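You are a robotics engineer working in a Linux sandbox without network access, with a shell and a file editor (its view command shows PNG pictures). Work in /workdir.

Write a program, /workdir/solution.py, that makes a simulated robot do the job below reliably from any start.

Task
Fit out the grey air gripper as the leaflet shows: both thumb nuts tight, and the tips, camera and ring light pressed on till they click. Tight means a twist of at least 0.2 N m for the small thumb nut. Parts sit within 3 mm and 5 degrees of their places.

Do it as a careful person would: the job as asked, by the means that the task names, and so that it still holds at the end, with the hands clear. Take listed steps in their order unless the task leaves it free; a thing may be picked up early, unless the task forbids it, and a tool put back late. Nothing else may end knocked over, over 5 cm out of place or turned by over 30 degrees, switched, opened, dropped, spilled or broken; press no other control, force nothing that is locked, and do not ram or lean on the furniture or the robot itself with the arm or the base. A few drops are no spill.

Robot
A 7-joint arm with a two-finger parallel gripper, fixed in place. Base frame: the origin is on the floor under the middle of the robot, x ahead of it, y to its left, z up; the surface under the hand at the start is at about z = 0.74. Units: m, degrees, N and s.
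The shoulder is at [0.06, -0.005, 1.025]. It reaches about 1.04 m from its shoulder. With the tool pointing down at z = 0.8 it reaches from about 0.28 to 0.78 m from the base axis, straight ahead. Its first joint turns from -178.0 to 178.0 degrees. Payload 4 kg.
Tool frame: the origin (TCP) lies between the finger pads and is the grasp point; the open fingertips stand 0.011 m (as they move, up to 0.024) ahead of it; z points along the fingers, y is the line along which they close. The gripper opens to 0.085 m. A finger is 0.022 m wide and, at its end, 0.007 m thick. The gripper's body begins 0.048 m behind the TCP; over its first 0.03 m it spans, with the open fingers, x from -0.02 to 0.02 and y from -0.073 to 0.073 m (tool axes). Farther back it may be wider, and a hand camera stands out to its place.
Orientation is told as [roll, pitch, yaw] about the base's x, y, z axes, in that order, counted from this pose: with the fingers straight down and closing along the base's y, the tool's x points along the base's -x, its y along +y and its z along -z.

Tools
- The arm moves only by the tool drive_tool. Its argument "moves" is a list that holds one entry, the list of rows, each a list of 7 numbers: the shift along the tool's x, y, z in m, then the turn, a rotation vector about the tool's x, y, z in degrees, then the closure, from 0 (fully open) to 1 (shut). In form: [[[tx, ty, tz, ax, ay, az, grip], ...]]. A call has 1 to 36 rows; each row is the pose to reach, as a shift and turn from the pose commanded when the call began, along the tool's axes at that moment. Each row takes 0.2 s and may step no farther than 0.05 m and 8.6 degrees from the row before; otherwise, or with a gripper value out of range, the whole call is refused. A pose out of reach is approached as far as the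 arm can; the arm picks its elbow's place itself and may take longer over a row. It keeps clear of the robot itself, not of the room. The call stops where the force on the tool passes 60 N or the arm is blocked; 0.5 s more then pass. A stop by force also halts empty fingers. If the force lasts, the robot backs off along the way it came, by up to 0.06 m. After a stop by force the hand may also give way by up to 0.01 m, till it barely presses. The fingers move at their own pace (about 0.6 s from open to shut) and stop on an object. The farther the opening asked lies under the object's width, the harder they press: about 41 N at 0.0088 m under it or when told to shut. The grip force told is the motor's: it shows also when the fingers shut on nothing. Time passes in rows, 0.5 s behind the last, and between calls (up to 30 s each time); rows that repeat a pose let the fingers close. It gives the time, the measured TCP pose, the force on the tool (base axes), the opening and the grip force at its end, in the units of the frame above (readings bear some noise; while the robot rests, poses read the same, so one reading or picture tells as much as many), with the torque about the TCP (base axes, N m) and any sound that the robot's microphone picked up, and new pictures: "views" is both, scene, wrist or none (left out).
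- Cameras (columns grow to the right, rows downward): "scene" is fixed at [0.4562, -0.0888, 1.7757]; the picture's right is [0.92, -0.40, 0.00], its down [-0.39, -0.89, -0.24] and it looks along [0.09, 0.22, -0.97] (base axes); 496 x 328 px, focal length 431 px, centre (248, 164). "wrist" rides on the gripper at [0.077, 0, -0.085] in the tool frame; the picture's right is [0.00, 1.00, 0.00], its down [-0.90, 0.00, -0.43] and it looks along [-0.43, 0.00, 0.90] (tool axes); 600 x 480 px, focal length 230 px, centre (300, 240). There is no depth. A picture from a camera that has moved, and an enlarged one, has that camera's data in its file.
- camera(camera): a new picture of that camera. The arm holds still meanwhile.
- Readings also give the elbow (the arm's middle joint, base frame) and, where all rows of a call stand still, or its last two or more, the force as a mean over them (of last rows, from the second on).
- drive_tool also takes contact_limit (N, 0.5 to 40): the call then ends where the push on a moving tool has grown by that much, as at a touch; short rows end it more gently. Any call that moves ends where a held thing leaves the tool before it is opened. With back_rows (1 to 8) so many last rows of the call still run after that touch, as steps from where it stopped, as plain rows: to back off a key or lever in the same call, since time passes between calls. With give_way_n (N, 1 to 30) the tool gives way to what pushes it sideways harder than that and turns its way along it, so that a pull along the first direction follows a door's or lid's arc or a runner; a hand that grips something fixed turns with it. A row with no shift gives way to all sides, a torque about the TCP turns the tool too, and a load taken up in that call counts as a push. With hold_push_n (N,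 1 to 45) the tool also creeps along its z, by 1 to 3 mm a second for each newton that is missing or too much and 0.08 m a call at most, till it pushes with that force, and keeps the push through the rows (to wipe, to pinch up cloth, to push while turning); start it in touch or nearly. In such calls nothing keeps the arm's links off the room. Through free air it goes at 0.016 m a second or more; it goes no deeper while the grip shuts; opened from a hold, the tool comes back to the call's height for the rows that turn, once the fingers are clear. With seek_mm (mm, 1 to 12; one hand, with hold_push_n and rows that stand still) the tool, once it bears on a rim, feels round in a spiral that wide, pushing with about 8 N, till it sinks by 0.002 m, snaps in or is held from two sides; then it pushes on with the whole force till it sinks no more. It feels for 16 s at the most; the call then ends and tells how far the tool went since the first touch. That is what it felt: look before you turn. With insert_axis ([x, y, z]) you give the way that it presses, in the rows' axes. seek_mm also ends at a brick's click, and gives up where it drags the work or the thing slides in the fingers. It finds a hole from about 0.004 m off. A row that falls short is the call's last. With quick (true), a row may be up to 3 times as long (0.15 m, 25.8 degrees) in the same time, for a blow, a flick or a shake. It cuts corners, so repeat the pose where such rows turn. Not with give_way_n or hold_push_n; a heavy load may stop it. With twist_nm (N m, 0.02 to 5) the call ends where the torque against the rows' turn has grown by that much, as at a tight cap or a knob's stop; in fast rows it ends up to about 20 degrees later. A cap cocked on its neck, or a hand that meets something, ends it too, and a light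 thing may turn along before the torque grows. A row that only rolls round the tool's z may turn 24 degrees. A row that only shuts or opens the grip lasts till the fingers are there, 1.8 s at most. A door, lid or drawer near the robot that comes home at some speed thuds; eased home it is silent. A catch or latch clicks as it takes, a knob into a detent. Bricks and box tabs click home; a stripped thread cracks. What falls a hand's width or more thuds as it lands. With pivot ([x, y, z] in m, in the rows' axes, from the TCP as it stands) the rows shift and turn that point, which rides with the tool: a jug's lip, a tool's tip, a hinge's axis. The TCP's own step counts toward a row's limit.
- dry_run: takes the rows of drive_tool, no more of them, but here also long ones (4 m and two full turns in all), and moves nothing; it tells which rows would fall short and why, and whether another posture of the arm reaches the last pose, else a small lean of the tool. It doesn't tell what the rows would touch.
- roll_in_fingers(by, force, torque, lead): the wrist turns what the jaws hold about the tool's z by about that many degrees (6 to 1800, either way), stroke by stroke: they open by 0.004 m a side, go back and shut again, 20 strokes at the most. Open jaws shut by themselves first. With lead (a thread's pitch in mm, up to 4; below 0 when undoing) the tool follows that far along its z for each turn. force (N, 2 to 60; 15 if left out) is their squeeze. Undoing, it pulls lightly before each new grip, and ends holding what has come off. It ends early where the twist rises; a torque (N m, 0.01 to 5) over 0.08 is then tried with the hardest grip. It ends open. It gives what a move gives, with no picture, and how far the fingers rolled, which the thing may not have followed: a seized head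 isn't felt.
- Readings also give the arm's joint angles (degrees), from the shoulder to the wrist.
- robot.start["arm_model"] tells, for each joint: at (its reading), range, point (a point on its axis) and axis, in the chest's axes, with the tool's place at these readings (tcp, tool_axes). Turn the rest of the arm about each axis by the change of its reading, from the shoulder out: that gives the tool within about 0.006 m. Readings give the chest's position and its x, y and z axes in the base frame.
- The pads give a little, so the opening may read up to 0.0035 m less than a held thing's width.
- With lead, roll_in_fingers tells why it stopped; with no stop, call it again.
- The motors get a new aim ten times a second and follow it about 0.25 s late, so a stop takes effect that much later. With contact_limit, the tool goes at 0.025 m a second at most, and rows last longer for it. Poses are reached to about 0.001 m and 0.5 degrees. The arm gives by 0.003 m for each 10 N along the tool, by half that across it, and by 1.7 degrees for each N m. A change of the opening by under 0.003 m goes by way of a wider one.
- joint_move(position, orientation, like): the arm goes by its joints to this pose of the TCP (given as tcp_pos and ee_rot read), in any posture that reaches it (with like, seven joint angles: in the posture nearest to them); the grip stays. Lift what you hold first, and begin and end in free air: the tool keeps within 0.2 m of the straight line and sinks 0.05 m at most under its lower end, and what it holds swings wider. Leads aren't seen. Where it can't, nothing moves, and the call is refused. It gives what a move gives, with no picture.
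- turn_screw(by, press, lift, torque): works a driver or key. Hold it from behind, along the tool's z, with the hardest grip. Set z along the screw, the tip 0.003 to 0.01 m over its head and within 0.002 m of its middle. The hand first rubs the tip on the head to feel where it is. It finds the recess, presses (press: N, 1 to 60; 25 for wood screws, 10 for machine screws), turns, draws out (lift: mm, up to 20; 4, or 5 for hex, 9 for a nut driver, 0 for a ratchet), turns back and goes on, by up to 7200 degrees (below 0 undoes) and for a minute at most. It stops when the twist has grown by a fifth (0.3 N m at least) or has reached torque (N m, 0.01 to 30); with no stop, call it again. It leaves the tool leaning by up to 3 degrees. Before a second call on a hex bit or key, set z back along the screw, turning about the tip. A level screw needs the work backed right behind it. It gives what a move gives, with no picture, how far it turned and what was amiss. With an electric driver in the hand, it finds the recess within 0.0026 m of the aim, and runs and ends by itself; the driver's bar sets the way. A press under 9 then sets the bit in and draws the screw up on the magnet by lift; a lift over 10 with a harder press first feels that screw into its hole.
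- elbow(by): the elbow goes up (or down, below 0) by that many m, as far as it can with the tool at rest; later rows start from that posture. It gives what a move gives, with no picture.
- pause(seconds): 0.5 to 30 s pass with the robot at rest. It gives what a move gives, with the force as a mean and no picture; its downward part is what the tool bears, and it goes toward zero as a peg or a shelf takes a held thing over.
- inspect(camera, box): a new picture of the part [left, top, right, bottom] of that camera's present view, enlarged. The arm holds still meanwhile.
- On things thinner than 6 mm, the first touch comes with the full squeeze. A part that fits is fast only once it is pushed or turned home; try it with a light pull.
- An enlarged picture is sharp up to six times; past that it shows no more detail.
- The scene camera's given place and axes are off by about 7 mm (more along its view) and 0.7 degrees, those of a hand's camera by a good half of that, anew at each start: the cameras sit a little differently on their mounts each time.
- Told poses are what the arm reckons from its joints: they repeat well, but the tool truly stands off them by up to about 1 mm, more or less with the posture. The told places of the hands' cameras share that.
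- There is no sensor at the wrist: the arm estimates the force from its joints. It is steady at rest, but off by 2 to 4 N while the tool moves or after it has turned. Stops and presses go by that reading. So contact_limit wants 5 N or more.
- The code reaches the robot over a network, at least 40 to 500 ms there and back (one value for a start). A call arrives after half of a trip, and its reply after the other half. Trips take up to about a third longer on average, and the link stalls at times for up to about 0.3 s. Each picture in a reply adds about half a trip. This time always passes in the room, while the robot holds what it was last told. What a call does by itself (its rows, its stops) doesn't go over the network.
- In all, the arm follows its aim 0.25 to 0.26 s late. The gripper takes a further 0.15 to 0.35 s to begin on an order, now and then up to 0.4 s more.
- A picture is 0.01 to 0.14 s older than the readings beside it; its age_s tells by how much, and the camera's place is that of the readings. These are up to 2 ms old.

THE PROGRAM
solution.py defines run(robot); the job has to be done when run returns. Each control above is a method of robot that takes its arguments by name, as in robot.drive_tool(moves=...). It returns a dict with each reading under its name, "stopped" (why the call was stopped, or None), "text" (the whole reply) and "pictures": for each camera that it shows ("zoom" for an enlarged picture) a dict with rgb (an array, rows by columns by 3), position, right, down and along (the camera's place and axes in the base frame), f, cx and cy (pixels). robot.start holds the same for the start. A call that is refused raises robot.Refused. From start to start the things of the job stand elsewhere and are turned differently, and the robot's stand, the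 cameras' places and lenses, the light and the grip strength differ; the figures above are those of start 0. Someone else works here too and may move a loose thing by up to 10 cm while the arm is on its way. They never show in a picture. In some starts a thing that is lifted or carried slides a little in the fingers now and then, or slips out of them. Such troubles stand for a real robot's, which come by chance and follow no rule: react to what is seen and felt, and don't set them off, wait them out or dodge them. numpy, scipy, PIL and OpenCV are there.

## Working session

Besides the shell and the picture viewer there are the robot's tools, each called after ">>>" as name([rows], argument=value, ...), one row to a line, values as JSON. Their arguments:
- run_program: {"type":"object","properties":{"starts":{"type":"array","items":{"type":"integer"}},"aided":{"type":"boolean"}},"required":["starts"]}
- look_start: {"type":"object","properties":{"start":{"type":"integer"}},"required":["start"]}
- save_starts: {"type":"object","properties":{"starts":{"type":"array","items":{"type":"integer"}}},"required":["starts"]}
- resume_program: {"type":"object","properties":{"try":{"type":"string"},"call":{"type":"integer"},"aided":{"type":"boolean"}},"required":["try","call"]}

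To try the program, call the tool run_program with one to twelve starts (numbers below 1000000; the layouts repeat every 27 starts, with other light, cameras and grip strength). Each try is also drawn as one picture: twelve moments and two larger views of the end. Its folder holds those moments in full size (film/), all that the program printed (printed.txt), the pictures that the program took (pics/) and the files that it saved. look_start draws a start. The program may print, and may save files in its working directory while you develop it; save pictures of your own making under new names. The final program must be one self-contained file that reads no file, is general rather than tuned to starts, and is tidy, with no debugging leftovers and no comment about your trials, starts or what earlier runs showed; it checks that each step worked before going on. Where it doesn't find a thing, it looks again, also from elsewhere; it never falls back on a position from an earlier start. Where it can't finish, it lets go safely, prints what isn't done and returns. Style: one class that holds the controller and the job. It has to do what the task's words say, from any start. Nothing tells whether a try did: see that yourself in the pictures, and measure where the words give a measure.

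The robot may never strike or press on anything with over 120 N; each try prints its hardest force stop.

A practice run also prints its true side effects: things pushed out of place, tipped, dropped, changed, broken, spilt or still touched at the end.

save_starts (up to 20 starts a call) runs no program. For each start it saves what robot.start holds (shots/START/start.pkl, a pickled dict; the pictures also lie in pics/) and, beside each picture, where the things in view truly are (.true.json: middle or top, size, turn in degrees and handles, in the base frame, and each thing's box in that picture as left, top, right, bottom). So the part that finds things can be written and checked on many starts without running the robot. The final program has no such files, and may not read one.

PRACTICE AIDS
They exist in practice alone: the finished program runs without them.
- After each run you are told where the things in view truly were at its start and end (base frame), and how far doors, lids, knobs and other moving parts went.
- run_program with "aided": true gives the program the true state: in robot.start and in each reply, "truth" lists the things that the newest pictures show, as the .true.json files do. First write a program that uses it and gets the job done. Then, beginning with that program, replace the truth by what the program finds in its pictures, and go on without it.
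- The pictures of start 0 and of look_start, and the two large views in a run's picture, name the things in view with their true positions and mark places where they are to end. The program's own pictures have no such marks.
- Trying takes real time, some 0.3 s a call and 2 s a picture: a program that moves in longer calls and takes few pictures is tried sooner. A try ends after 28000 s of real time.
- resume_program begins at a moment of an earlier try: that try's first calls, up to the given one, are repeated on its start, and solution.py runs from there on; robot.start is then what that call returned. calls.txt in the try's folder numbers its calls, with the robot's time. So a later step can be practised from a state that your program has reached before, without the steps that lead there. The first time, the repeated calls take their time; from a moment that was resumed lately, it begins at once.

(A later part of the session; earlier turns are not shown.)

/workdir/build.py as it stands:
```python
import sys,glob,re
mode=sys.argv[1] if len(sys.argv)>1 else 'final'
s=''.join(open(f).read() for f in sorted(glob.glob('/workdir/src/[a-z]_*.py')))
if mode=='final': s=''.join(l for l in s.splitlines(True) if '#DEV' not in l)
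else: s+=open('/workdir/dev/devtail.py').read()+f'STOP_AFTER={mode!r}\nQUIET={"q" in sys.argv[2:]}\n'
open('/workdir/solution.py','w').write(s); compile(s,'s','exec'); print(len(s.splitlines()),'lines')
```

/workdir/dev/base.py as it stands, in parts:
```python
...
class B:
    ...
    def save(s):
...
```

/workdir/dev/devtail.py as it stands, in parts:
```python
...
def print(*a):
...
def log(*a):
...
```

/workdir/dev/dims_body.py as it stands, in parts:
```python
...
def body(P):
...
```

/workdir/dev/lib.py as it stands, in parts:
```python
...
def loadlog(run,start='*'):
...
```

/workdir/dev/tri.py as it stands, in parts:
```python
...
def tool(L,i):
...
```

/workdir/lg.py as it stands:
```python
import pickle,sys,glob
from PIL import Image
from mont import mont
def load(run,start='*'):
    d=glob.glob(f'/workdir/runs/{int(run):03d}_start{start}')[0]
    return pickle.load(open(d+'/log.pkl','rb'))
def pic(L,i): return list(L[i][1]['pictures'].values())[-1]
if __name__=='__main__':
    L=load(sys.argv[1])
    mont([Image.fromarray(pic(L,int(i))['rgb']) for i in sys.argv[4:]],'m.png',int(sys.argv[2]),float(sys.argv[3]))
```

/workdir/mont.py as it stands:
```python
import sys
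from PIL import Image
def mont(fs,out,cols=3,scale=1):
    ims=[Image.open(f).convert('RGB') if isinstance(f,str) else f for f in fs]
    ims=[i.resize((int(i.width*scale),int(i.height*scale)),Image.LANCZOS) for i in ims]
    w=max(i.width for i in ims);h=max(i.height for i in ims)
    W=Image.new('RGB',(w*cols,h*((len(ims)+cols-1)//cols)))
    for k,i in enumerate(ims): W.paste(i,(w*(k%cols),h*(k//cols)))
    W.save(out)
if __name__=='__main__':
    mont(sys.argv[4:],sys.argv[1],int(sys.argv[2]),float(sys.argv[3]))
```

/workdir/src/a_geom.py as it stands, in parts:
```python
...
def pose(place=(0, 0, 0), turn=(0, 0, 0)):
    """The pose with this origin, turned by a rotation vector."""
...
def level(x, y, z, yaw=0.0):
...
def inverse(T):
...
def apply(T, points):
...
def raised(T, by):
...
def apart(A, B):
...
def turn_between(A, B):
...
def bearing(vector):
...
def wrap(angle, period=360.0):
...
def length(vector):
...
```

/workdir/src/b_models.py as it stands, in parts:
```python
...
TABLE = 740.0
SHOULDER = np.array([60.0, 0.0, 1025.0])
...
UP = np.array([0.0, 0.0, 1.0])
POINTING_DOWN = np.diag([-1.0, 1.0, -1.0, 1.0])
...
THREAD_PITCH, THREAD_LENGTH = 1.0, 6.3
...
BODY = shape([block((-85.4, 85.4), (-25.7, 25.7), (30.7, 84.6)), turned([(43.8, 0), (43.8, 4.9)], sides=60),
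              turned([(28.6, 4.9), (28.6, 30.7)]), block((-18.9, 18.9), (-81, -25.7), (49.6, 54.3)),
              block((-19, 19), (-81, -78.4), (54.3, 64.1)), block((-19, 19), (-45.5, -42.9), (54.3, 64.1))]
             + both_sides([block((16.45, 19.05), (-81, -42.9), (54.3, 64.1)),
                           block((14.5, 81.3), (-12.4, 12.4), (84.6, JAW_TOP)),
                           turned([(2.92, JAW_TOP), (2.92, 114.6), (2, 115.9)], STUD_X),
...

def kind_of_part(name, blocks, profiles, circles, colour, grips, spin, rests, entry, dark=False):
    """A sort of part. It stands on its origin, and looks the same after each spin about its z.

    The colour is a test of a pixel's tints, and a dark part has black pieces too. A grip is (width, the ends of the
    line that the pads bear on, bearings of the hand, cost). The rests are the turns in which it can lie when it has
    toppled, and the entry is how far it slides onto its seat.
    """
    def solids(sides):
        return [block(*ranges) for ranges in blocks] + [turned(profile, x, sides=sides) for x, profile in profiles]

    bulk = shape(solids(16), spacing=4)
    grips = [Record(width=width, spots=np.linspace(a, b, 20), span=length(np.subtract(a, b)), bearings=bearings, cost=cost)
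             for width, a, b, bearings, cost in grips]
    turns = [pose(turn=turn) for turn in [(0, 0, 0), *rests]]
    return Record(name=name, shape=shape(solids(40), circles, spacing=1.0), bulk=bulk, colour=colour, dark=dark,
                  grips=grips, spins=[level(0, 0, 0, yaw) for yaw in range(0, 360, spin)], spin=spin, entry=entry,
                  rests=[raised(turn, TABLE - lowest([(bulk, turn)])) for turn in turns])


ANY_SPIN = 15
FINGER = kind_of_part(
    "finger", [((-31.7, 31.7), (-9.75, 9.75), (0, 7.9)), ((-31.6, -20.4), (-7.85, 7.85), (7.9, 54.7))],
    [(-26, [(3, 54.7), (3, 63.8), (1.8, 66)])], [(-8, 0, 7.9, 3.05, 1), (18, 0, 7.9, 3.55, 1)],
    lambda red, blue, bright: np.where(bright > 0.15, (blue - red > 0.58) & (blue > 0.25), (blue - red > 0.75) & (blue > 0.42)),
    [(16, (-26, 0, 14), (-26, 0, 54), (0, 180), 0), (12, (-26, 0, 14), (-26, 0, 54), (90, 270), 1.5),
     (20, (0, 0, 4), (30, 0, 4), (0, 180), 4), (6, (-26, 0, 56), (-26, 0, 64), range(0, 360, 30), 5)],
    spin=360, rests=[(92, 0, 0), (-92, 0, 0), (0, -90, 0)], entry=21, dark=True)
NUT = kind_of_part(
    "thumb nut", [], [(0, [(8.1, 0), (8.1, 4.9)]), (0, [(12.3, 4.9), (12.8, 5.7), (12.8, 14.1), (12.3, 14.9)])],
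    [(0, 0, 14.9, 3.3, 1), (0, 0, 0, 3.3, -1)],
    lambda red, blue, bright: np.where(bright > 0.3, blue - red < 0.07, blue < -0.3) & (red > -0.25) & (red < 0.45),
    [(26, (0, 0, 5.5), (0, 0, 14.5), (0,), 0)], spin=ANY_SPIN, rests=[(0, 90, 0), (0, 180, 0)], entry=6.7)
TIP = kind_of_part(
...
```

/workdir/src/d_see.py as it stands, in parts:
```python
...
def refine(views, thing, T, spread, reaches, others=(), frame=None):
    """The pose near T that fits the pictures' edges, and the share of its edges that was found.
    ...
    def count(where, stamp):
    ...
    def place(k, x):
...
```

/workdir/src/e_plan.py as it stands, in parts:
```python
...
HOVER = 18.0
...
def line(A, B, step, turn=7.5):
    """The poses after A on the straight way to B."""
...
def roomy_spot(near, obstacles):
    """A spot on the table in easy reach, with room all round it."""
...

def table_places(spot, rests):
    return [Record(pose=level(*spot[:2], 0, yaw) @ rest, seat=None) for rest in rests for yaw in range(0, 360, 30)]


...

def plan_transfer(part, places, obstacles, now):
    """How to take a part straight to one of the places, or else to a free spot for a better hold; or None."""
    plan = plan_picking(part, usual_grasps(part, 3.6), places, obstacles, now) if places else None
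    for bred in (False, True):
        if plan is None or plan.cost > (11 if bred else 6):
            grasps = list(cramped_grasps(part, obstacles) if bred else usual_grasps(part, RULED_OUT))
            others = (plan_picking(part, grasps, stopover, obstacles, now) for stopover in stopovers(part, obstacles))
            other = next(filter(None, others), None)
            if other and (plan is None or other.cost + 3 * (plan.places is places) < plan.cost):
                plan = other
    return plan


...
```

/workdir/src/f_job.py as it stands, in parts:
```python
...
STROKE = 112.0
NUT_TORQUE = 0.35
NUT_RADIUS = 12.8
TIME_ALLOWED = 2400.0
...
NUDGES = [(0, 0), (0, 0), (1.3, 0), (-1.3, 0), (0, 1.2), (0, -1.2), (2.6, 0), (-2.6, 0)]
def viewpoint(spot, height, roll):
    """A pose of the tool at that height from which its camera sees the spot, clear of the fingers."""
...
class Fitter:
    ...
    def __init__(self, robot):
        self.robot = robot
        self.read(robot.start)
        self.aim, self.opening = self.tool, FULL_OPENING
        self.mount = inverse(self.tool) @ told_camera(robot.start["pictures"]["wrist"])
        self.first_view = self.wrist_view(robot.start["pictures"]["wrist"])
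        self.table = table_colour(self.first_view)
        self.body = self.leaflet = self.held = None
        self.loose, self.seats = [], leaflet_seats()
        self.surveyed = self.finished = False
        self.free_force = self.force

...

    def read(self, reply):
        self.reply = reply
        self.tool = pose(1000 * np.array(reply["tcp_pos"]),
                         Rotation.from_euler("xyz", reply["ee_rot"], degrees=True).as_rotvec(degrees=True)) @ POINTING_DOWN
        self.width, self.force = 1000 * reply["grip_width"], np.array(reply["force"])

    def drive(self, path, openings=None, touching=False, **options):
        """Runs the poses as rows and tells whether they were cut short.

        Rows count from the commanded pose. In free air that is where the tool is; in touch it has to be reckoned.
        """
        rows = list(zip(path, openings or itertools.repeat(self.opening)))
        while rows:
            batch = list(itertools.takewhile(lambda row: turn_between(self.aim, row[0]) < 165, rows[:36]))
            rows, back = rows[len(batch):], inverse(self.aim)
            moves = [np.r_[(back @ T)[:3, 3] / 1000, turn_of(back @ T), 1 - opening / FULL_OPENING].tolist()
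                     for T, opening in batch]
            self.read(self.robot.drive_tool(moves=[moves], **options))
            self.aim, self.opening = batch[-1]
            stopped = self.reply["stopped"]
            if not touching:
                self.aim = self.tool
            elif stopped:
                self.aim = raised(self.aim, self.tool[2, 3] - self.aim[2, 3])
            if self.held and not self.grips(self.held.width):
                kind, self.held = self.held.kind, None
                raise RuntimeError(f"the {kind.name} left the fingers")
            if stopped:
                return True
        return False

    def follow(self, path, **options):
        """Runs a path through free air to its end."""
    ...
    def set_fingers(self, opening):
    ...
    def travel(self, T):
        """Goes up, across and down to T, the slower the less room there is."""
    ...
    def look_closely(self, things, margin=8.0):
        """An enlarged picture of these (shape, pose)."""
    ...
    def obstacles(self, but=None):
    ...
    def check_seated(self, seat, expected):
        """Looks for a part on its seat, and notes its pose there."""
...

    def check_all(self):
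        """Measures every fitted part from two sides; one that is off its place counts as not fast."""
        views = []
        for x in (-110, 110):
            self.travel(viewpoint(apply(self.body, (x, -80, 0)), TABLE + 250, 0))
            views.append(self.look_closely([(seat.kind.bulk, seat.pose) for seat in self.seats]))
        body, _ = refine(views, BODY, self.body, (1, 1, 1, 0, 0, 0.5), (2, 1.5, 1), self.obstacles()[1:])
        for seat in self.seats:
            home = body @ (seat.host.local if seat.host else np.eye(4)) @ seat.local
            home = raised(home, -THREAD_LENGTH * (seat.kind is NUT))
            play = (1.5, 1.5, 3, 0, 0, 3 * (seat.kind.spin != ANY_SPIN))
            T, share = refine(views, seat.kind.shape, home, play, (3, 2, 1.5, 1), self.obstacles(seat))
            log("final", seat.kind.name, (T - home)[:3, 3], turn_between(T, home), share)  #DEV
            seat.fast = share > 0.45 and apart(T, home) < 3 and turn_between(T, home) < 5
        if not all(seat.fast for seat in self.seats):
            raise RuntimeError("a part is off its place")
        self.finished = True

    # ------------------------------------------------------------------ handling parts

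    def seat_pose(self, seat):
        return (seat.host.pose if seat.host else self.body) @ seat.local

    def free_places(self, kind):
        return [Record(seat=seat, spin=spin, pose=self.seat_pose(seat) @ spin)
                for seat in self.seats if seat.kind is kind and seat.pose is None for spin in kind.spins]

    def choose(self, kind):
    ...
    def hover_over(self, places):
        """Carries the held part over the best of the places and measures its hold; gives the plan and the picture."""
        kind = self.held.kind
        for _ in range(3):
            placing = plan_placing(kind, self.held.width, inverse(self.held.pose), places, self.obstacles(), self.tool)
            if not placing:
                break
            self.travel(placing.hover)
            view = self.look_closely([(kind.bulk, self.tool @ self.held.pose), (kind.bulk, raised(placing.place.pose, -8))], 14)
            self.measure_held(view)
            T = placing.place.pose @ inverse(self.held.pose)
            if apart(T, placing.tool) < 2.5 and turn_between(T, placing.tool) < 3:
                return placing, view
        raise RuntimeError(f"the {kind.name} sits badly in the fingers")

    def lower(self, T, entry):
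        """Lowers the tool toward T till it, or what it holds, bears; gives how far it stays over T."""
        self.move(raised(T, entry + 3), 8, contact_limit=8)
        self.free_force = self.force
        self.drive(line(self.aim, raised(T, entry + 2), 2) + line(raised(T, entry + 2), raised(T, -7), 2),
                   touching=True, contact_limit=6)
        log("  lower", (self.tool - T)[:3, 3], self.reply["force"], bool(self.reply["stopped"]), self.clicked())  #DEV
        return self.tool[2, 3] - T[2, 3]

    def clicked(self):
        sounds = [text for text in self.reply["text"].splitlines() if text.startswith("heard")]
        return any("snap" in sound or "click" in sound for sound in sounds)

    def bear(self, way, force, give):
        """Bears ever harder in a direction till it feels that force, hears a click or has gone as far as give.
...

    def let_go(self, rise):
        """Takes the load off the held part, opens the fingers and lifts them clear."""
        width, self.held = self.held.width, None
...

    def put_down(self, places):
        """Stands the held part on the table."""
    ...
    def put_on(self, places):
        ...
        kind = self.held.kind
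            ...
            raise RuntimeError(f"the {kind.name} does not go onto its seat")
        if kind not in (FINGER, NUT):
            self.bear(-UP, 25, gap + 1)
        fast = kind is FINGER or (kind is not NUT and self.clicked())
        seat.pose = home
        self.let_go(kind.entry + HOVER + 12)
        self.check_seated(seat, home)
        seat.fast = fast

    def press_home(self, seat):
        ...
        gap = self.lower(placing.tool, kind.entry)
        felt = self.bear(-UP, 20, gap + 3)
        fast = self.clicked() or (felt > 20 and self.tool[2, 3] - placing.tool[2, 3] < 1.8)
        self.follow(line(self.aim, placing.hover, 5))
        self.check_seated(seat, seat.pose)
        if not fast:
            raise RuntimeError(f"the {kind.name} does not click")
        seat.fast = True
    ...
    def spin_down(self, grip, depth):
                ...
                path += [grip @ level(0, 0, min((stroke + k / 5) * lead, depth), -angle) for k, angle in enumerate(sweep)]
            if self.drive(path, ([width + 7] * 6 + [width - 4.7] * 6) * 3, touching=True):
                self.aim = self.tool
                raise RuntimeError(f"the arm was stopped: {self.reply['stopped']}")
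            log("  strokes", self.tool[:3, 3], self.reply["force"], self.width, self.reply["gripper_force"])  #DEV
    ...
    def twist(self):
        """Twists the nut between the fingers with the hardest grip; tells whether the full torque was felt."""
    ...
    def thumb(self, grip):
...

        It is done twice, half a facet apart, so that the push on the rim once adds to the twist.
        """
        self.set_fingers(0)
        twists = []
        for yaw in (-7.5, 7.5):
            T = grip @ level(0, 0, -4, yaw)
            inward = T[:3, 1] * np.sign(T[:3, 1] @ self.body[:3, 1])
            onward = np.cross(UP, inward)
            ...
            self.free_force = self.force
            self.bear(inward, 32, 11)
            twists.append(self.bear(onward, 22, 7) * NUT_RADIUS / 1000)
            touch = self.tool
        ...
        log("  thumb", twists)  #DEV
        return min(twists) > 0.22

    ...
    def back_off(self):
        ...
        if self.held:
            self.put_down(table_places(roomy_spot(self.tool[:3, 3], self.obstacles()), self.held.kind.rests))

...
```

```bash
cd /workdir/dev && python - <<'E'
from lib import *
L=loadlog(24,8)
for i in list(range(218,225))+list(range(235,243))+list(range(252,262)):
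    n,k,r=L[i]
    print(i,n,r.get('tcp_pos'),r.get('force'),r.get('grip_width'),[l for l in r['text'].splitlines() if l.startswith(('heard','stop'))])
    if 'truth' in r:
        for t in r['truth']:
            if 'camera' in t['name'] or 'ring' in t['name']: print('     ',{a:b for a,b in t.items() if a not in('box','size')})
ims=[L[i][2]['pictures']['zoom']['rgb'] for i in (224,235,242,246,252,261)]
Image.fromarray(np.vstack([np.hstack(ims[:3]),np.hstack(ims[3:])])).save('/tmp/a.png')
E
```

```text
218 inspect None None None []
      {'name': 'small camera', 'centre': [0.636, 0.202, 0.849], 'yaw': 90.0, 'tilt': 0, 'foot_top_z': [0.822, 0.877]}
      {'name': 'ring light', 'centre': [0.567, 0.102, 0.746], 'yaw': -134.0, 'tilt': 0, 'foot_top_z': [0.74, 0.753]}
219 drive_tool [0.6319, 0.1991, 0.8486] [0.2, 0.0, 1.1] 0.0289 []
      {'name': 'small camera', 'centre': [0.637, 0.2, 0.834], 'yaw': 90.0, 'tilt': 0, 'foot_top_z': [0.807, 0.862]}
      {'name': 'ring light', 'centre': [0.567, 0.102, 0.746], 'yaw': -134.0, 'tilt': 0, 'foot_top_z': [0.74, 0.753]}
220 drive_tool [0.6324, 0.1993, 0.837] [0.4, 0.0, -0.3] 0.0289 ['heard: snap', "stopped in row 9: the force on the tool changed by as much as was asked; the commanded pose now lies on the row's line, as far along as the tool got"]
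      {'name': 'small camera', 'centre': [0.638, 0.2, 0.823], 'yaw': 90.0, 'tilt': 0, 'foot_top_z': [0.795, 0.85]}
      {'name': 'ring light', 'centre': [0.567, 0.102, 0.746], 'yaw': -134.0, 'tilt': 0, 'foot_top_z': [0.74, 0.753]}
221 drive_tool [0.6323, 0.1993, 0.837] [2.1, 0.5, -2.1] 0.0289 []
      {'name': 'small camera', 'centre': [0.638, 0.2, 0.823], 'yaw': 90.0, 'tilt': 0, 'foot_top_z': [0.795, 0.85]}
      {'name': 'ring light', 'centre': [0.567, 0.102, 0.746], 'yaw': -134.0, 'tilt': 0, 'foot_top_z': [0.74, 0.753]}
222 drive_tool [0.632, 0.1993, 0.837] [-0.1, 0.6, -0.2] 0.0367 []
      {'name': 'small camera', 'centre': [0.638, 0.2, 0.823], 'yaw': 90.0, 'tilt': 0, 'foot_top_z': [0.795, 0.85]}
      {'name': 'ring light', 'centre': [0.567, 0.102, 0.746], 'yaw': -134.0, 'tilt': 0, 'foot_top_z': [0.74, 0.753]}
223 drive_tool [0.632, 0.1995, 0.8776] [-1.8, 1.0, -1.3] 0.0367 []
      {'name': 'small camera', 'centre': [0.638, 0.2, 0.823], 'yaw': 90.0, 'tilt': 0, 'foot_top_z': [0.795, 0.85]}
      {'name': 'ring light', 'centre': [0.567, 0.102, 0.746], 'yaw': -134.0, 'tilt': 0, 'foot_top_z': [0.74, 0.753]}
224 inspect None None None []
      {'name': 'small camera', 'centre': [0.638, 0.2, 0.823], 'yaw': 90.0, 'tilt': 0, 'foot_top_z': [0.795, 0.85]}
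      {'name': 'ring light', 'centre': [0.567, 0.102, 0.746], 'yaw': -134.0, 'tilt': 0, 'foot_top_z': [0.74, 0.753]}
235 inspect None None None []
      {'name': 'small camera', 'centre': [0.638, 0.2, 0.823], 'yaw': 90.0, 'tilt': 0, 'foot_top_z': [0.795, 0.85]}
      {'name': 'ring light', 'centre': [0.637, 0.2, 0.873], 'yaw': -135.0, 'tilt': 0, 'foot_top_z': [0.866, 0.879]}
236 drive_tool [0.6371, 0.1998, 0.8778] [-0.8, 2.1, 1.4] 0.0425 []
      {'name': 'small camera', 'centre': [0.638, 0.2, 0.823], 'yaw': 90.0, 'tilt': 0, 'foot_top_z': [0.795, 0.85]}
      {'name': 'ring light', 'centre': [0.637, 0.2, 0.859], 'yaw': -135.0, 'tilt': 0, 'foot_top_z': [0.852, 0.866]}
237 drive_tool [0.6368, 0.1997, 0.8647] [0.4, -0.2, -0.8] 0.0425 ['heard: pop', "stopped in row 11: the force on the tool changed by as much as was asked; the commanded pose now lies on the row's line, as far along as the tool got"]
      {'name': 'small camera', 'centre': [0.637, 0.2, 0.823], 'yaw': 90.0, 'tilt': 0, 'foot_top_z': [0.795, 0.85]}
      {'name': 'ring light', 'centre': [0.637, 0.2, 0.846], 'yaw': -135.0, 'tilt': 0, 'foot_top_z': [0.839, 0.853]}
238 drive_tool [0.6375, 0.2001, 0.8646] [-0.3, -0.9, 5.4] 0.0425 ['heard: snap']
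      {'name': 'small camera', 'centre': [0.638, 0.2, 0.823], 'yaw': 90.0, 'tilt': 0, 'foot_top_z': [0.795, 0.85]}
      {'name': 'ring light', 'centre': [0.638, 0.2, 0.846], 'yaw': -135.0, 'tilt': 1, 'foot_top_z': [0.839, 0.853]}
239 drive_tool [0.6361, 0.1998, 0.8649] [0.0, -0.4, -0.9] 0.0425 ['heard: pop']
      {'name': 'small camera', 'centre': [0.637, 0.2, 0.823], 'yaw': 90.0, 'tilt': 1, 'foot_top_z': [0.795, 0.851]}
      {'name': 'ring light', 'centre': [0.637, 0.2, 0.846], 'yaw': -135.0, 'tilt': 0, 'foot_top_z': [0.839, 0.853]}
240 drive_tool [0.6361, 0.1999, 0.8652] [-1.1, -0.2, -0.4] 0.0517 []
      {'name': 'small camera', 'centre': [0.638, 0.2, 0.822], 'yaw': 90.0, 'tilt': 0, 'foot_top_z': [0.795, 0.85]}
      {'name': 'ring light', 'centre': [0.638, 0.2, 0.846], 'yaw': -135.0, 'tilt': 1, 'foot_top_z': [0.839, 0.853]}
241 drive_tool [0.6362, 0.1998, 0.9102] [-1.9, -1.7, -0.2] 0.0517 []
      {'name': 'small camera', 'centre': [0.638, 0.2, 0.822], 'yaw': 90.0, 'tilt': 0, 'foot_top_z': [0.795, 0.85]}
      {'name': 'ring light', 'centre': [0.638, 0.2, 0.846], 'yaw': -135.0, 'tilt': 1, 'foot_top_z': [0.839, 0.853]}
242 inspect None None None []
      {'name': 'small camera', 'centre': [0.638, 0.2, 0.822], 'yaw': 90.0, 'tilt': 0, 'foot_top_z': [0.795, 0.85]}
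      {'name': 'ring light', 'centre': [0.638, 0.2, 0.846], 'yaw': -135.0, 'tilt': 1, 'foot_top_z': [0.839, 0.853]}
252 inspect None None None []
      {'name': 'small camera', 'centre': [0.638, 0.2, 0.822], 'yaw': 90.0, 'tilt': 0, 'foot_top_z': [0.795, 0.85]}
      {'name': 'ring light', 'centre': [0.638, 0.2, 0.846], 'yaw': -135.0, 'tilt': 1, 'foot_top_z': [0.839, 0.853]}
253 drive_tool [0.6388, 0.1989, 0.9039] [0.2, -1.1, -1.6] 0.0255 []
      {'name': 'small camera', 'centre': [0.638, 0.2, 0.822], 'yaw': 90.0, 'tilt': 0, 'foot_top_z': [0.795, 0.85]}
      {'name': 'ring light', 'centre': [0.638, 0.2, 0.846], 'yaw': -135.0, 'tilt': 1, 'foot_top_z': [0.839, 0.853]}
254 drive_tool [0.638, 0.1994, 0.8883] [-0.4, -0.2, 0.6] 0.0255 []
      {'name': 'small camera', 'centre': [0.638, 0.2, 0.822], 'yaw': 90.0, 'tilt': 0, 'foot_top_z': [0.795, 0.85]}
      {'name': 'ring light', 'centre': [0.638, 0.2, 0.846], 'yaw': -135.0, 'tilt': 1, 'foot_top_z': [0.839, 0.853]}
255 drive_tool [0.6383, 0.1996, 0.8764] [-0.1, 1.3, 0.9] 0.0255 ['heard: snap', "stopped in row 11: the force on the tool changed by as much as was asked; the commanded pose now lies on the row's line, as far along as the tool got"]
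      {'name': 'small camera', 'centre': [0.638, 0.2, 0.823], 'yaw': 90.0, 'tilt': 0, 'foot_top_z': [0.795, 0.85]}
      {'name': 'ring light', 'centre': [0.638, 0.2, 0.846], 'yaw': -135.0, 'tilt': 0, 'foot_top_z': [0.839, 0.852]}
256 drive_tool [0.6382, 0.2, 0.9039] [-1.8, 0.0, -3.3] 0.0255 []
      {'name': 'small camera', 'centre': [0.638, 0.2, 0.823], 'yaw': 90.0, 'tilt': 0, 'foot_top_z': [0.795, 0.85]}
      {'name': 'ring light', 'centre': [0.638, 0.2, 0.846], 'yaw': -135.0, 'tilt': 0, 'foot_top_z': [0.839, 0.852]}
257 inspect None None None []
      {'name': 'small camera', 'centre': [0.638, 0.2, 0.823], 'yaw': 90.0, 'tilt': 0, 'foot_top_z': [0.795, 0.85]}
      {'name': 'ring light', 'centre': [0.638, 0.2, 0.846], 'yaw': -135.0, 'tilt': 0, 'foot_top_z': [0.839, 0.852]}
258 drive_tool [0.6087, 0.3055, 0.9892] [0.9, 0.6, -0.1] 0.0255 []
      {'name': 'small camera', 'centre': [0.638, 0.2, 0.823], 'yaw': 90.0, 'tilt': 0, 'foot_top_z': [0.795, 0.85]}
      {'name': 'ring light', 'centre': [0.638, 0.2, 0.846], 'yaw': -135.0, 'tilt': 0, 'foot_top_z': [0.839, 0.852]}
259 inspect None None None []
      {'name': 'small camera', 'centre': [0.638, 0.2, 0.823], 'yaw': 90.0, 'tilt': 0, 'foot_top_z': [0.795, 0.85]}
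      {'name': 'ring light', 'centre': [0.638, 0.2, 0.846], 'yaw': -135.0, 'tilt': 0, 'foot_top_z': [0.839, 0.852]}
260 drive_tool [0.6107, 0.0881, 0.9899] [-0.2, 2.3, 0.4] 0.0255 []
      {'name': 'small camera', 'centre': [0.638, 0.2, 0.823], 'yaw': 90.0, 'tilt': 0, 'foot_top_z': [0.795, 0.85]}
      {'name': 'ring light', 'centre': [0.638, 0.2, 0.846], 'yaw': -135.0, 'tilt': 0, 'foot_top_z': [0.839, 0.852]}
261 inspect None None None []
      {'name': 'small camera', 'centre': [0.638, 0.2, 0.823], 'yaw': 90.0, 'tilt': 0, 'foot_top_z': [0.795, 0.85]}
      {'name': 'ring light', 'centre': [0.638, 0.2, 0.846], 'yaw': -135.0, 'tilt': 0, 'foot_top_z': [0.839, 0.852]}
```

View /tmp/a.png

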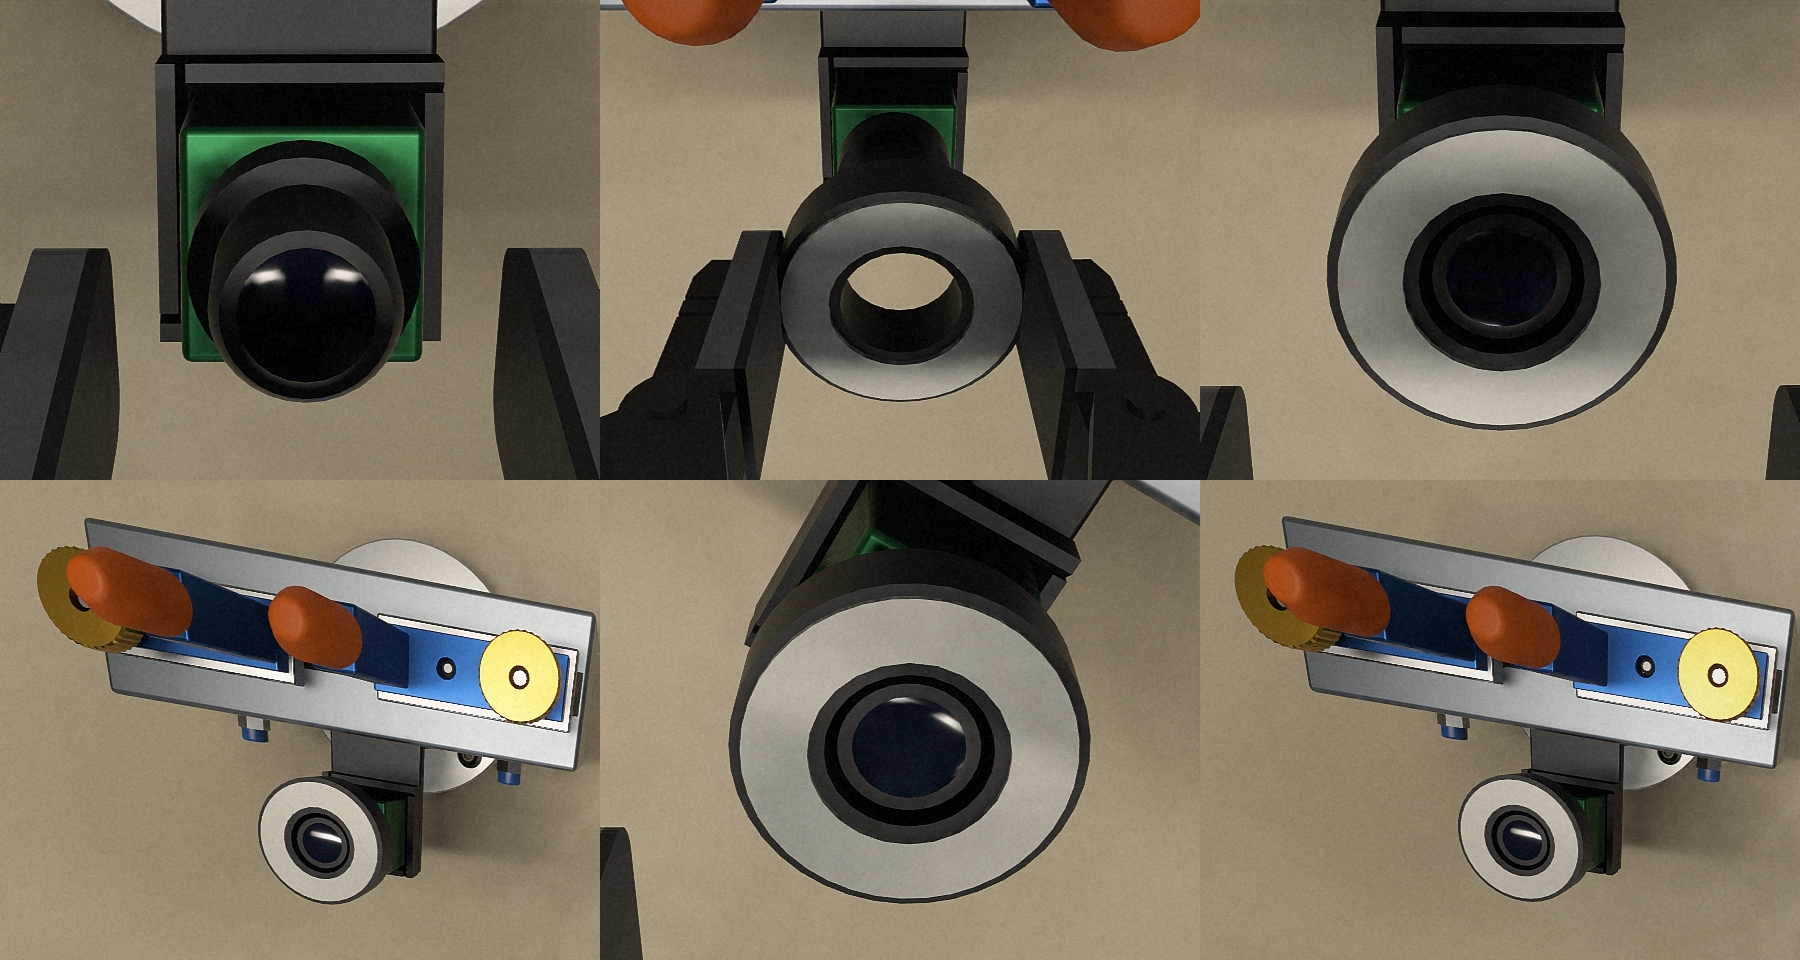

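```bash
cd /workdir && python - <<'E'
import pickle,glob,collections
c=collections.Counter()
for f in glob.glob('runs/0*/log.pkl'):
    try: L=pickle.load(open(f,'rb'))
    except Exception as e: continue
    for e in L:
        r=e[-1]
        if isinstance(r,dict) and 'text' in r:
            h=tuple(l for l in r['text'].splitlines() if l.startswith('heard'))
            if h: c[(h,str(r.get('heard')))]+=1
print(c)
print([k for k in r])
E
grep bear runs/024_start10/out.txt | awk -F'[][ ]' '$2>=90 && $2<=136 || $2>=336 && $2<=387' | cut -c1-100
```

```text
Counter({(('heard: snap',), 'snap'): 24, (('heard: pop',), 'pop'): 3})
['stopped', 'text', '4.00 times; it has an f, cx and cy of its own', 'truth', 'pictures']
[93 261s]   bear [ 4.   0.3 -0.8] [-0.6  0.  -1. ] 0.00 False
[94 263s]   bear [5.6 0.2 0. ] [-8.5 -2.7  0.2] 0.00 False
[95 264s]   bear [6.  0.5 0.1] [-17.1  -4.7   1.8] 0.00 False
[96 265s]   bear [5.8 0.4 0.9] [-26.6  -7.1   6.5] 0.00 False
[97 266s]   bear [5.9 0.4 0.9] [-28.   -6.2   3.5] 0.00 False
[98 267s]   bear [6.  0.5 0.9] [-28.4  -5.7   5.9] 0.00 False
[99 268s]   bear [6.2 0.5 0.9] [-28.7  -5.5   5.1] 0.00 False
[100 269s]   bear [6.2 0.5 0.9] [-29.   -5.3   6.4] 0.00 False
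[101 270s]   bear [6.3 0.5 0.9] [-29.2  -4.3   6.3] 0.00 False
[102 270s]   bear [6.2 0.6 0.8] [-29.8  -3.6   5.6] 0.00 False
[103 271s]   bear [6.3 0.6 0.8] [-30.1  -3.6   5.6] 0.00 False
[104 272s]   bear [6.4 0.6 0.8] [-30.5  -3.3   5.4] 0.00 False
[105 273s]   bear [6.5 0.6 0.8] [-30.3  -3.2   4.7] 0.00 False
[106 274s]   bear [6.6 0.7 0.8] [-31.3  -2.1   4.1] 0.00 False
[107 275s]   bear [0.  0.1 0.1] [-29.3  -6.4   4. ] 0.00 False
[108 276s]   bear [-0.1  0.3  0.1] [-27.8  -9.8   4. ] 0.00 False
[109 277s]   bear [0.2 0.4 0.4] [-26.2 -12.9   4. ] 0.00 False
[110 279s]   bear [0.2 0.7 0.4] [-24.2 -16.9   3.7] 0.00 False
[111 280s]   bear [-0.1  1.9  0.3] [-23.  -19.5   3.1] 0.00 False
[112 281s]   bear [-0.3  6.7 -0.2] [-23.5 -18.    0.3] 0.00 False
[113 282s]   bear [-0.8  7.9 -0.1] [-22.7 -20.2   4.5] 0.00 False
[117 288s]   bear [ 4.1 -0.6 -0.1] [-1.4 -0.3 -0.2] 0.00 False
[118 290s]   bear [ 4.9 -0.9 -0.1] [-9.9 -2.4  2.1] 0.00 False
[119 291s]   bear [ 5.3 -0.9 -0.1] [-17.5  -2.8   3.2] 0.00 False
[120 292s]   bear [ 5.9 -0.5  0. ] [-25.8  -2.8   5.1] 0.00 False
[121 293s]   bear [ 6.2 -0.5  0.1] [-30.8  -3.2   6.8] 0.00 False
[122 294s]   bear [ 6.3 -0.4  0.1] [-30.8  -3.1   6.7] 0.00 False
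[123 295s]   bear [ 6.4 -0.4  0.1] [-31.5  -2.2   6.4] 0.00 False
[124 296s]   bear [ 6.4 -0.5  0.2] [-32.3  -1.1   6.2] 0.00 False
[125 296s]   bear [ 6.5 -0.5  0.2] [-32.3  -0.9   6. ] 0.00 False
[126 297s]   bear [ 6.6 -0.4  0.3] [-32.6   0.2   6. ] 0.00 False
[127 298s]   bear [0.  0.1 0. ] [-31.2  -2.9   6. ] 0.00 False
[128 300s]   bear [0.1 0.4 0. ] [-29.9  -6.4   5.8] 0.00 False
[129 301s]   bear [ 0.2  0.9 -0.2] [-28.2  -9.7   5.7] 0.00 False
[130 302s]   bear [ 0.2  1.3 -0.2] [-27.  -13.    4.7] 0.00 False
[131 303s]   bear [ 0.5  2.7 -0.3] [-26.5 -13.2   4.5] 0.00 False
[132 304s]   bear [ 0.6  2.9 -0.3] [-26.  -14.7   5.1] 0.00 False
[133 305s]   bear [ 0.6  3.2 -0.3] [-25.4 -16.1   4.8] 0.00 False
[134 306s]   bear [ 0.6  3.5 -0.4] [-25.1 -16.9   5.1] 0.00 False
[135 307s]   bear [ 0.6  8.2 -0.5] [-25.5 -14.3   4.4] 0.00 False
[341 718s]   bear [4.3 0.9 0.1] [-1.5  1.   0.1] 0.00 False
[342 719s]   bear [ 4.7  1.1 -0.1] [-10.2   0.5   2. ] 0.00 False
[343 720s]   bear [ 5.2  1.2 -0.1] [-17.8  -1.    3.5] 0.00 False
[344 722s]   bear [6.  1.2 0.2] [-26.7  -1.4   5.4] 0.00 False
[345 723s]   bear [6.3 1.2 0.2] [-29.3  -2.1   6.2] 0.00 False
[346 724s]   bear [6.4 1.2 0.2] [-29.3  -2.3   6.3] 0.00 False
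[347 724s]   bear [6.5 1.2 0.2] [-29.5  -1.7   6.6] 0.00 False
[348 725s]   bear [6.5 1.2 0.1] [-29.7  -1.7   6.4] 0.00 False
[349 726s]   bear [6.6 1.3 0.1] [-29.5  -1.7   6. ] 0.00 False
[350 727s]   bear [6.7 1.3 0.1] [-29.6  -1.8   5.9] 0.00 False
[351 728s]   bear [6.8 1.3 0.1] [-29.9  -1.6   5.8] 0.00 False
[352 729s]   bear [6.9 1.3 0.2] [-30.1  -0.5   5.7] 0.00 False
[353 730s]   bear [6.2 1.3 1.6] [-29.   -0.1   6.2] 0.00 False
[354 730s]   bear [8.3 1.5 1.4] [-29.2   0.5   8.1] 0.00 False
[355 732s]   bear [0.1 0.1 0.1] [-28.6  -3.7   7.6] 0.00 False
[356 733s]   bear [-0.1  0.3  0.1] [-26.6  -8.8   7.5] 0.00 False
[357 734s]   bear [-0.2  0.5  0.2] [-25.1 -12.9   7.6] 0.00 False
[358 735s]   bear [-0.3  0.8  0.3] [-24.7 -16.8   6.2] 0.00 False
[359 736s]   bear [-1.2  3.3  0. ] [-23.1 -17.6   6.2] 0.00 False
[360 738s]   bear [-1.6  6.7 -0.1] [-22.9 -18.1   6.5] 0.00 False
[361 739s]   bear [-1.8  9.6 -0.1] [-22.5 -18.6   5.9] 0.00 False
[365 745s]   bear [ 4.1 -0.9  0.5] [-1.7  0.9  0.3] 0.00 False
[366 746s]   bear [ 4.8 -1.3  0.5] [-9.4  0.4  1.4] 0.00 False
[367 748s]   bear [ 5.2 -1.3  0.5] [-19.1   0.8   5. ] 0.00 False
[368 749s]   bear [ 5.3 -1.1  0.5] [-28.2   1.1   7.2] 0.00 False
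[369 750s]   bear [ 5.4 -1.2  0.5] [-30.1   0.9   7.3] 0.00 False
[370 751s]   bear [ 5.5 -1.2  0.5] [-30.3   1.3   7.1] 0.00 False
[371 751s]   bear [ 5.7 -1.2  0.5] [-30.9   2.5   6.9] 0.00 False
[372 752s]   bear [ 5.7 -1.2  0.5] [-30.9   2.2   6.9] 0.00 False
[373 753s]   bear [ 5.8 -1.2  0.5] [-31.1   3.2   7. ] 0.00 False
[374 754s]   bear [ 6.2 -1.4  0.6] [-31.    2.9   7. ] 0.00 False
[375 755s]   bear [ 6.3 -1.4  0.6] [-31.4   3.7   7.2] 0.00 False
[376 756s]   bear [ 6.4 -1.4  0.6] [-31.8   4.6   7.3] 0.00 False
[377 757s]   bear [0.  0.2 0. ] [-30.3   0.3   6.8] 0.00 False
[378 758s]   bear [0.1 0.3 0.1] [-29.6  -3.8   6.3] 0.00 False
[379 759s]   bear [-0.1  0.7  0.1] [-28.6  -7.6   5.5] 0.00 False
[380 761s]   bear [-0.1  0.9  0.2] [-27.  -11.1   5.3] 0.00 False
[381 762s]   bear [0.  1.2 0.2] [-26.7 -14.3   4.8] 0.00 False
[382 763s]   bear [0.2 1.6 0.2] [-25.8 -15.9   4.9] 0.00 False
[383 764s]   bear [0.2 2.1 0.2] [-25.7 -16.5   4.7] 0.00 False
[384 765s]   bear [0.5 4.7 0.2] [-25.1 -16.1   5.7] 0.00 False
[385 766s]   bear [0.6 5.2 0.2] [-25.4 -16.5   4.4] 0.00 False
[386 766s]   bear [1.1 8.7 0.2] [-26.  -15.4   5.4] 0.00 False
```

```bash
cd /workdir/dev && cat > nutyaw.py <<'E'
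from lib import *
L=loadlog(sys.argv[1],sys.argv[2]); last=None
for i,(n,k,r) in enumerate(L):
    if isinstance(r,dict) and 'truth' in r:
        y=[(t['centre'][1],t['yaw']) for t in r['truth'] if 'nut' in t['name'] and 0.84<t['centre'][2]<0.853]
        y=[b for a,b in y]
        if y and y!=last: print(i,n[:5],y,r.get('force'),end=' | '); last=y
E
python nutyaw.py 24 10; echo; echo; python nutyaw.py 24 2; echo; echo; python nutyaw.py 24 0
```

```text
83 drive [-155.0] [-3.1, -0.3, -0.5] | 84 drive [-126.0] [-2.2, -0.5, 0.3] | 85 drive [22.0] [-0.2, -0.8, -0.5] | 88 roll_ [15.0] [-0.4, 0.4, 1.2] | 105 drive [16.0] [-30.8, -3.9, 5.4] | 111 drive [15.0] [-23.5, -20.2, 3.8] | 130 drive [14.0] [-26.5, -12.9, 5.0] | 134 drive [13.0] [-24.6, -16.8, 5.4] | 146 roll_ [12.0] [0.0, -0.1, -0.1] | 229 drive [11.0] [-29.2, -7.7, 6.3] | 235 drive [10.0] [-4.6, -1.7, 3.2] | 292 drive [9.0] [-25.7, -15.2, 6.4] | 331 drive [116.0, 9.0] [1.0, 1.0, 1.4] | 332 drive [156.0, 9.0] [1.2, -0.5, 1.4] | 333 drive [-77.0, 9.0] [2.4, 0.4, 0.6] | 336 roll_ [-83.0, 9.0] [0.5, 0.8, 2.1] | 360 drive [-84.0, 9.0] [-23.3, -18.2, 7.8] | 381 drive [-85.0, 9.0] [-27.4, -14.5, 5.4] | 387 drive [-86.0, 9.0] [-0.3, -1.5, 0.1] | 438 roll_ [-87.0, 9.0] [-0.9, 1.0, 1.3] | 463 drive [-88.0, 9.0] [-21.8, -22.0, 3.8] | 

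97 drive [-154.0] [-4.7, -0.2, -1.6] | 98 drive [-124.0] [-4.5, -1.9, 0.1] | 99 drive [41.0] [-0.1, 2.6, 0.5] | 102 roll_ [36.0] [-0.3, 1.5, -1.0] | 124 drive [35.0] [-28.5, -21.3, 8.5] | 128 drive [34.0] [-27.9, -27.4, 7.9] | 186 drive [33.0] [-23.6, -13.9, 5.9] | 191 drive [32.0] [-21.7, -24.9, 5.2] | 231 drive [31.0] [-2.8, 2.1, 2.0] | 270 drive [30.0] [-22.5, -23.2, 6.6] | 290 roll_ [29.0] [1.1, 1.2, 0.5] | 378 drive [28.0] [-2.9, -4.0, 1.2] | 417 drive [27.0] [-24.7, -18.8, 6.9] | 461 drive [26.0] [-25.1, -23.0, 6.4] | 

99 drive [93.0] [1.4, -0.7, -0.8] | 100 drive [122.0] [2.7, -0.3, -1.2] | 101 drive [-65.0] [1.2, 0.1, -0.1] | 104 roll_ [-75.0] [0.0, -0.2, -1.8] | 146 drive [-4.0, -75.0] [-4.3, 0.8, 2.0] | 147 drive [25.0, -75.0] [-4.5, 0.2, 1.4] | 148 drive [-148.0, -75.0] [-1.8, -1.6, 0.1] | 151 roll_ [-155.0, -75.0] [-1.1, 0.4, 2.2] | 
```

```bash
cd /workdir && python - <<'E'
import re
def sub(f,a,b,n=1):
    s=open(f).read(); assert s.count(a)>=1,(f,a); 
    if n==1: assert s.count(a)==1,(f,a)
    open(f,'w').write(s.replace(a,b))
J='src/f_job.py'; P='src/e_plan.py'
sub(J,'''        self.robot = robot
        self.read''','''        self.robot = robot
        self.catches = 0
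        self.read''')
sub(J,'''    def read(self, reply):
        self.reply = reply
        self.tool = pose(1000 * np.array(reply["tcp_pos"]),
                         Rotation.from_euler("xyz", reply["ee_rot"], degrees=True).as_rotvec(degrees=True)) @ POINTING_DOWN
        self.width, self.force = 1000 * reply["grip_width"], np.array(reply["force"])
''','''    def read(self, reply):
        """Notes the readings, and counts the catches that hold: each snaps as it takes and pops as it lets go."""
        self.reply = reply
        turn = Rotation.from_euler("xyz", reply["ee_rot"], degrees=True).as_rotvec(degrees=True)
        self.tool = pose(1000 * np.array(reply["tcp_pos"]), turn) @ POINTING_DOWN
        self.width, self.force = 1000 * reply["grip_width"], np.array(reply["force"])
        heard = str(reply.get("heard"))
        self.catches += heard.count("snap") + heard.count("click") - heard.count("pop")
''')
sub(J,'''            if not touching:
                self.aim = self.tool''','''            if not touching or "now the measured one" in str(stopped):
                self.aim = self.tool''')
s=open(J).read()
a=s.index('    def check_all(self):'); b=s.index('    # ------------------------------------------------------------------ handling parts')
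s=s[:a]+'''    def check_all(self):
        """Measures every fitted part from two sides. What is off its place, or may have popped, is due again."""
        views = []
        for x in (-110, 110):
            self.travel(viewpoint(apply(self.body, (x, -80, 0)), TABLE + 250, 0))
            view = self.look_closely([(seat.kind.bulk, seat.pose) for seat in self.seats])
            seen, share = refine([view], BODY, self.body, (1, 1, 1, 0, 0, 0.5), (2, 1.5, 1), self.obstacles()[1:])
            log("final body", (seen - self.body)[:3, 3], share)  #DEV
            view.camera = self.body @ inverse(seen) @ view.camera
            views.append(view)
        pressed = [seat for seat in self.seats if seat.kind.snaps]
        doubtful = pressed * (self.catches < len(pressed))
        for seat in self.seats:
            home = self.body @ (seat.host.local if seat.host else np.eye(4)) @ seat.local
            home = raised(home, -THREAD_LENGTH * (seat.kind is NUT))
            play = (1.5, 1.5, 3, 0, 0, 3 * (seat.kind.spin != ANY_SPIN))
            T, share = refine(views, seat.kind.shape, home, play, (3, 2, 1.5, 1), self.obstacles(seat))
            log("final", seat.kind.name, (T - home)[:3, 3], turn_between(T, home), share)  #DEV
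            if share < 0.35 or apart(T, home) > 3 or turn_between(T, home) > 5:
                doubtful.append(seat)
        for seat in doubtful:
            next((guest for guest in self.seats if guest.host is seat), seat).fast = False
        self.catches, self.finished = len(pressed), not doubtful
        if doubtful:
            raise RuntimeError(f"the {doubtful[0].kind.name} may not be home")

'''+s[b:]
a=s.index('    def clicked(self):'); b=s.index('    def let_go(self')
s=s[:a]+'''    def bear(self, way, force, give, catches=np.inf):
        """Bears ever harder in a direction till it feels that force, has gone as far as give or so many catches hold.

        Gives the greatest force that it felt.
        """
        start, felt = self.tool, 0.0
        for _ in range(10):
            if felt > force or (self.tool - start)[:3, 3] @ way > give or self.catches >= catches:
                break
            step = np.clip((force - felt) / 2.2, 1.5, 4.5)
            self.drive(line(self.aim, pose(way * step) @ self.aim, 1.6), touching=True)
            felt = max(felt, (self.free_force - self.force) @ way)
            log("  bear", (self.tool - start)[:3, 3], self.force - self.free_force, self.width, self.catches)  #DEV
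        return felt

'''+s[b:]
open(J,'w').write(s)
sub(J,'bool(self.reply["stopped"]), self.clicked())','bool(self.reply["stopped"]), self.catches)')
sub(J,'''        kind = self.held.kind
        for nudge in NUDGES:''','''        kind, catches = self.held.kind, self.catches + 1
        for nudge in NUDGES:''')
sub(J,'''        if kind not in (FINGER, NUT):
            self.bear(-UP, 25, gap + 1)
        fast = kind is FINGER or (kind is not NUT and self.clicked())
        seat.pose = home
        self.let_go(kind.entry + HOVER + 12)
        self.check_seated(seat, home)
        seat.fast = fast
''','''        if kind.snaps:
            self.bear(-UP, 25, gap + 1, catches)
        seat.pose = home
        self.let_go(kind.entry + HOVER + 12)
        self.check_seated(seat, home)
        seat.fast = kind is FINGER or (kind.snaps and self.catches >= catches)
''')
sub(J,'''        felt = self.bear(-UP, 20, gap + 3)
        fast = self.clicked() or (felt > 20 and self.tool[2, 3] - placing.tool[2, 3] < 1.8)
        self.follow(line(self.aim, placing.hover, 5))
        self.check_seated(seat, seat.pose)
        if not fast:
''','''        felt = self.bear(-UP, 19, gap + 3)
        gap, catches = self.tool[2, 3] - placing.tool[2, 3], self.catches
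        log("  pressed", felt, gap, catches)  #DEV
        self.follow(line(self.aim, placing.hover, 5))
        self.check_seated(seat, seat.pose)
        if felt < 15 or gap > 1.8 or self.catches < catches:
''')
sub(J,'''            if self.drive(path, ([width + 7] * 6 + [width - 4.7] * 6) * 3, touching=True):
                self.aim = self.tool
''','''            if self.drive(path, ([width + 7] * 6 + [width - 4.7] * 6) * 3, touching=True):
''')
sub(J,'''        It is done twice, half a facet apart, so that the push on the rim once adds to the twist.
        """
        self.set_fingers(0)
        twists = []
        for yaw in (-7.5, 7.5):
            T = grip @ level(0, 0, -4, yaw)
''','''        It is done twice, half a facet apart, so that the push on the rim once adds to the twist. The push goes
        about straight out from the shoulder, so that two joints of the wrist share the load.
        """
        self.set_fingers(0)
        outward = np.clip(wrap(bearing(grip[:3, 3] - SHOULDER) + 5 - bearing(self.body[:, 1])), -18, 18)
        twists = []
        for yaw in (outward - 7.5, outward + 7.5):
            T = grip @ level(0, 0, -4, -yaw)
''')
sub(J,'''            self.bear(inward, 32, 11)
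            twists.append(self.bear(onward, 22, 7) * NUT_RADIUS / 1000)''','''            self.bear(inward, 25.5, 11)
            twists.append(self.bear(onward, 21, 6) * NUT_RADIUS / 1000)''')
sub(J,'return min(twists) > 0.22','return np.mean(twists) > TIGHT')
sub(J,'NUT_TORQUE = 0.35\n','TIGHT, NUT_TORQUE = 0.2, 0.35\n')
sub(J,'''            self.put_down(table_places(roomy_spot(self.tool[:3, 3], self.obstacles()), self.held.kind.rests))''',
'''            spot = roomy_spot(self.tool[:3, 3], self.obstacles())
            self.put_down(table_places(self.held.kind, spot, self.held.kind.rests))''')
s=open(P).read()
a=s.index('def table_places'); b=s.index('def plan_transfer')
s=s[:a]+'''def table_places(kind, spot, rests):
    return [Record(pose=level(*spot[:2], 0, yaw) @ rest @ level(0, 0, 0, spin), seat=None)
            for rest in rests for spin in range(0, 360, max(kind.spin, 180)) for yaw in range(0, 360, 30)]


def stopovers(part, obstacles):
    """Lists of places on the table that bring the part nearer to standing upright and free, the best list first.

    A part that lies across the arm's reach is the easiest to stand up.
    """
    kind, spot = part.kind, roomy_spot(part.pose[:3, 3], obstacles)
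    yield table_places(kind, spot, [kind.rests[int(part.pose[2, 2] < -0.9)]])
    if part.pose[2, 2] < 0.9:
        places = table_places(kind, spot, [max(kind.rests, key=lambda rest: rest[2, :3] @ part.pose[2, :3])])
        outward = (spot - SHOULDER)[:2] / length((spot - SHOULDER)[:2])
        yield [place for place in places if abs(place.pose[:2, 2] @ outward) < 0.3]


'''+s[b:]
open(P,'w').write(s)
B='src/b_models.py'
sub(B,'rests, entry, dark=False):','rests, entry, dark=False, snaps=True):')
sub(B,'spin=spin, entry=entry,','spin=spin, entry=entry, snaps=snaps,')
sub(B,'entry=21, dark=True)','entry=21, dark=True, snaps=False)')
sub(B,'entry=6.7)','entry=6.7, snaps=False)')
E
cat > dev/sub.py <<'E'
def sub(f,a,b):
    f={'J':'f_job','P':'e_plan','S':'d_see','M':'b_models','G':'a_geom','F':'c_fit'}[f]; f=f'/workdir/src/{f}.py'
    s=open(f).read(); assert s.count(a)==1,(f,s.count(a),a)
    open(f,'w').write(s.replace(a,b))
def between(f,a,b,new):
    f={'J':'f_job','P':'e_plan','S':'d_see','M':'b_models','G':'a_geom','F':'c_fit'}[f]; f=f'/workdir/src/{f}.py'
    s=open(f).read(); i=s.index(a); j=s.index(b,i+1)
    open(f,'w').write(s[:i]+new+s[j:])
E
python build.py full q && cd dev && export OMP_NUM_THREADS=1 OPENBLAS_NUM_THREADS=1 && (nohup python t_lying.py 0 > /tmp/lying0.txt 2>&1 &)
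```

```text
1602 lines
```

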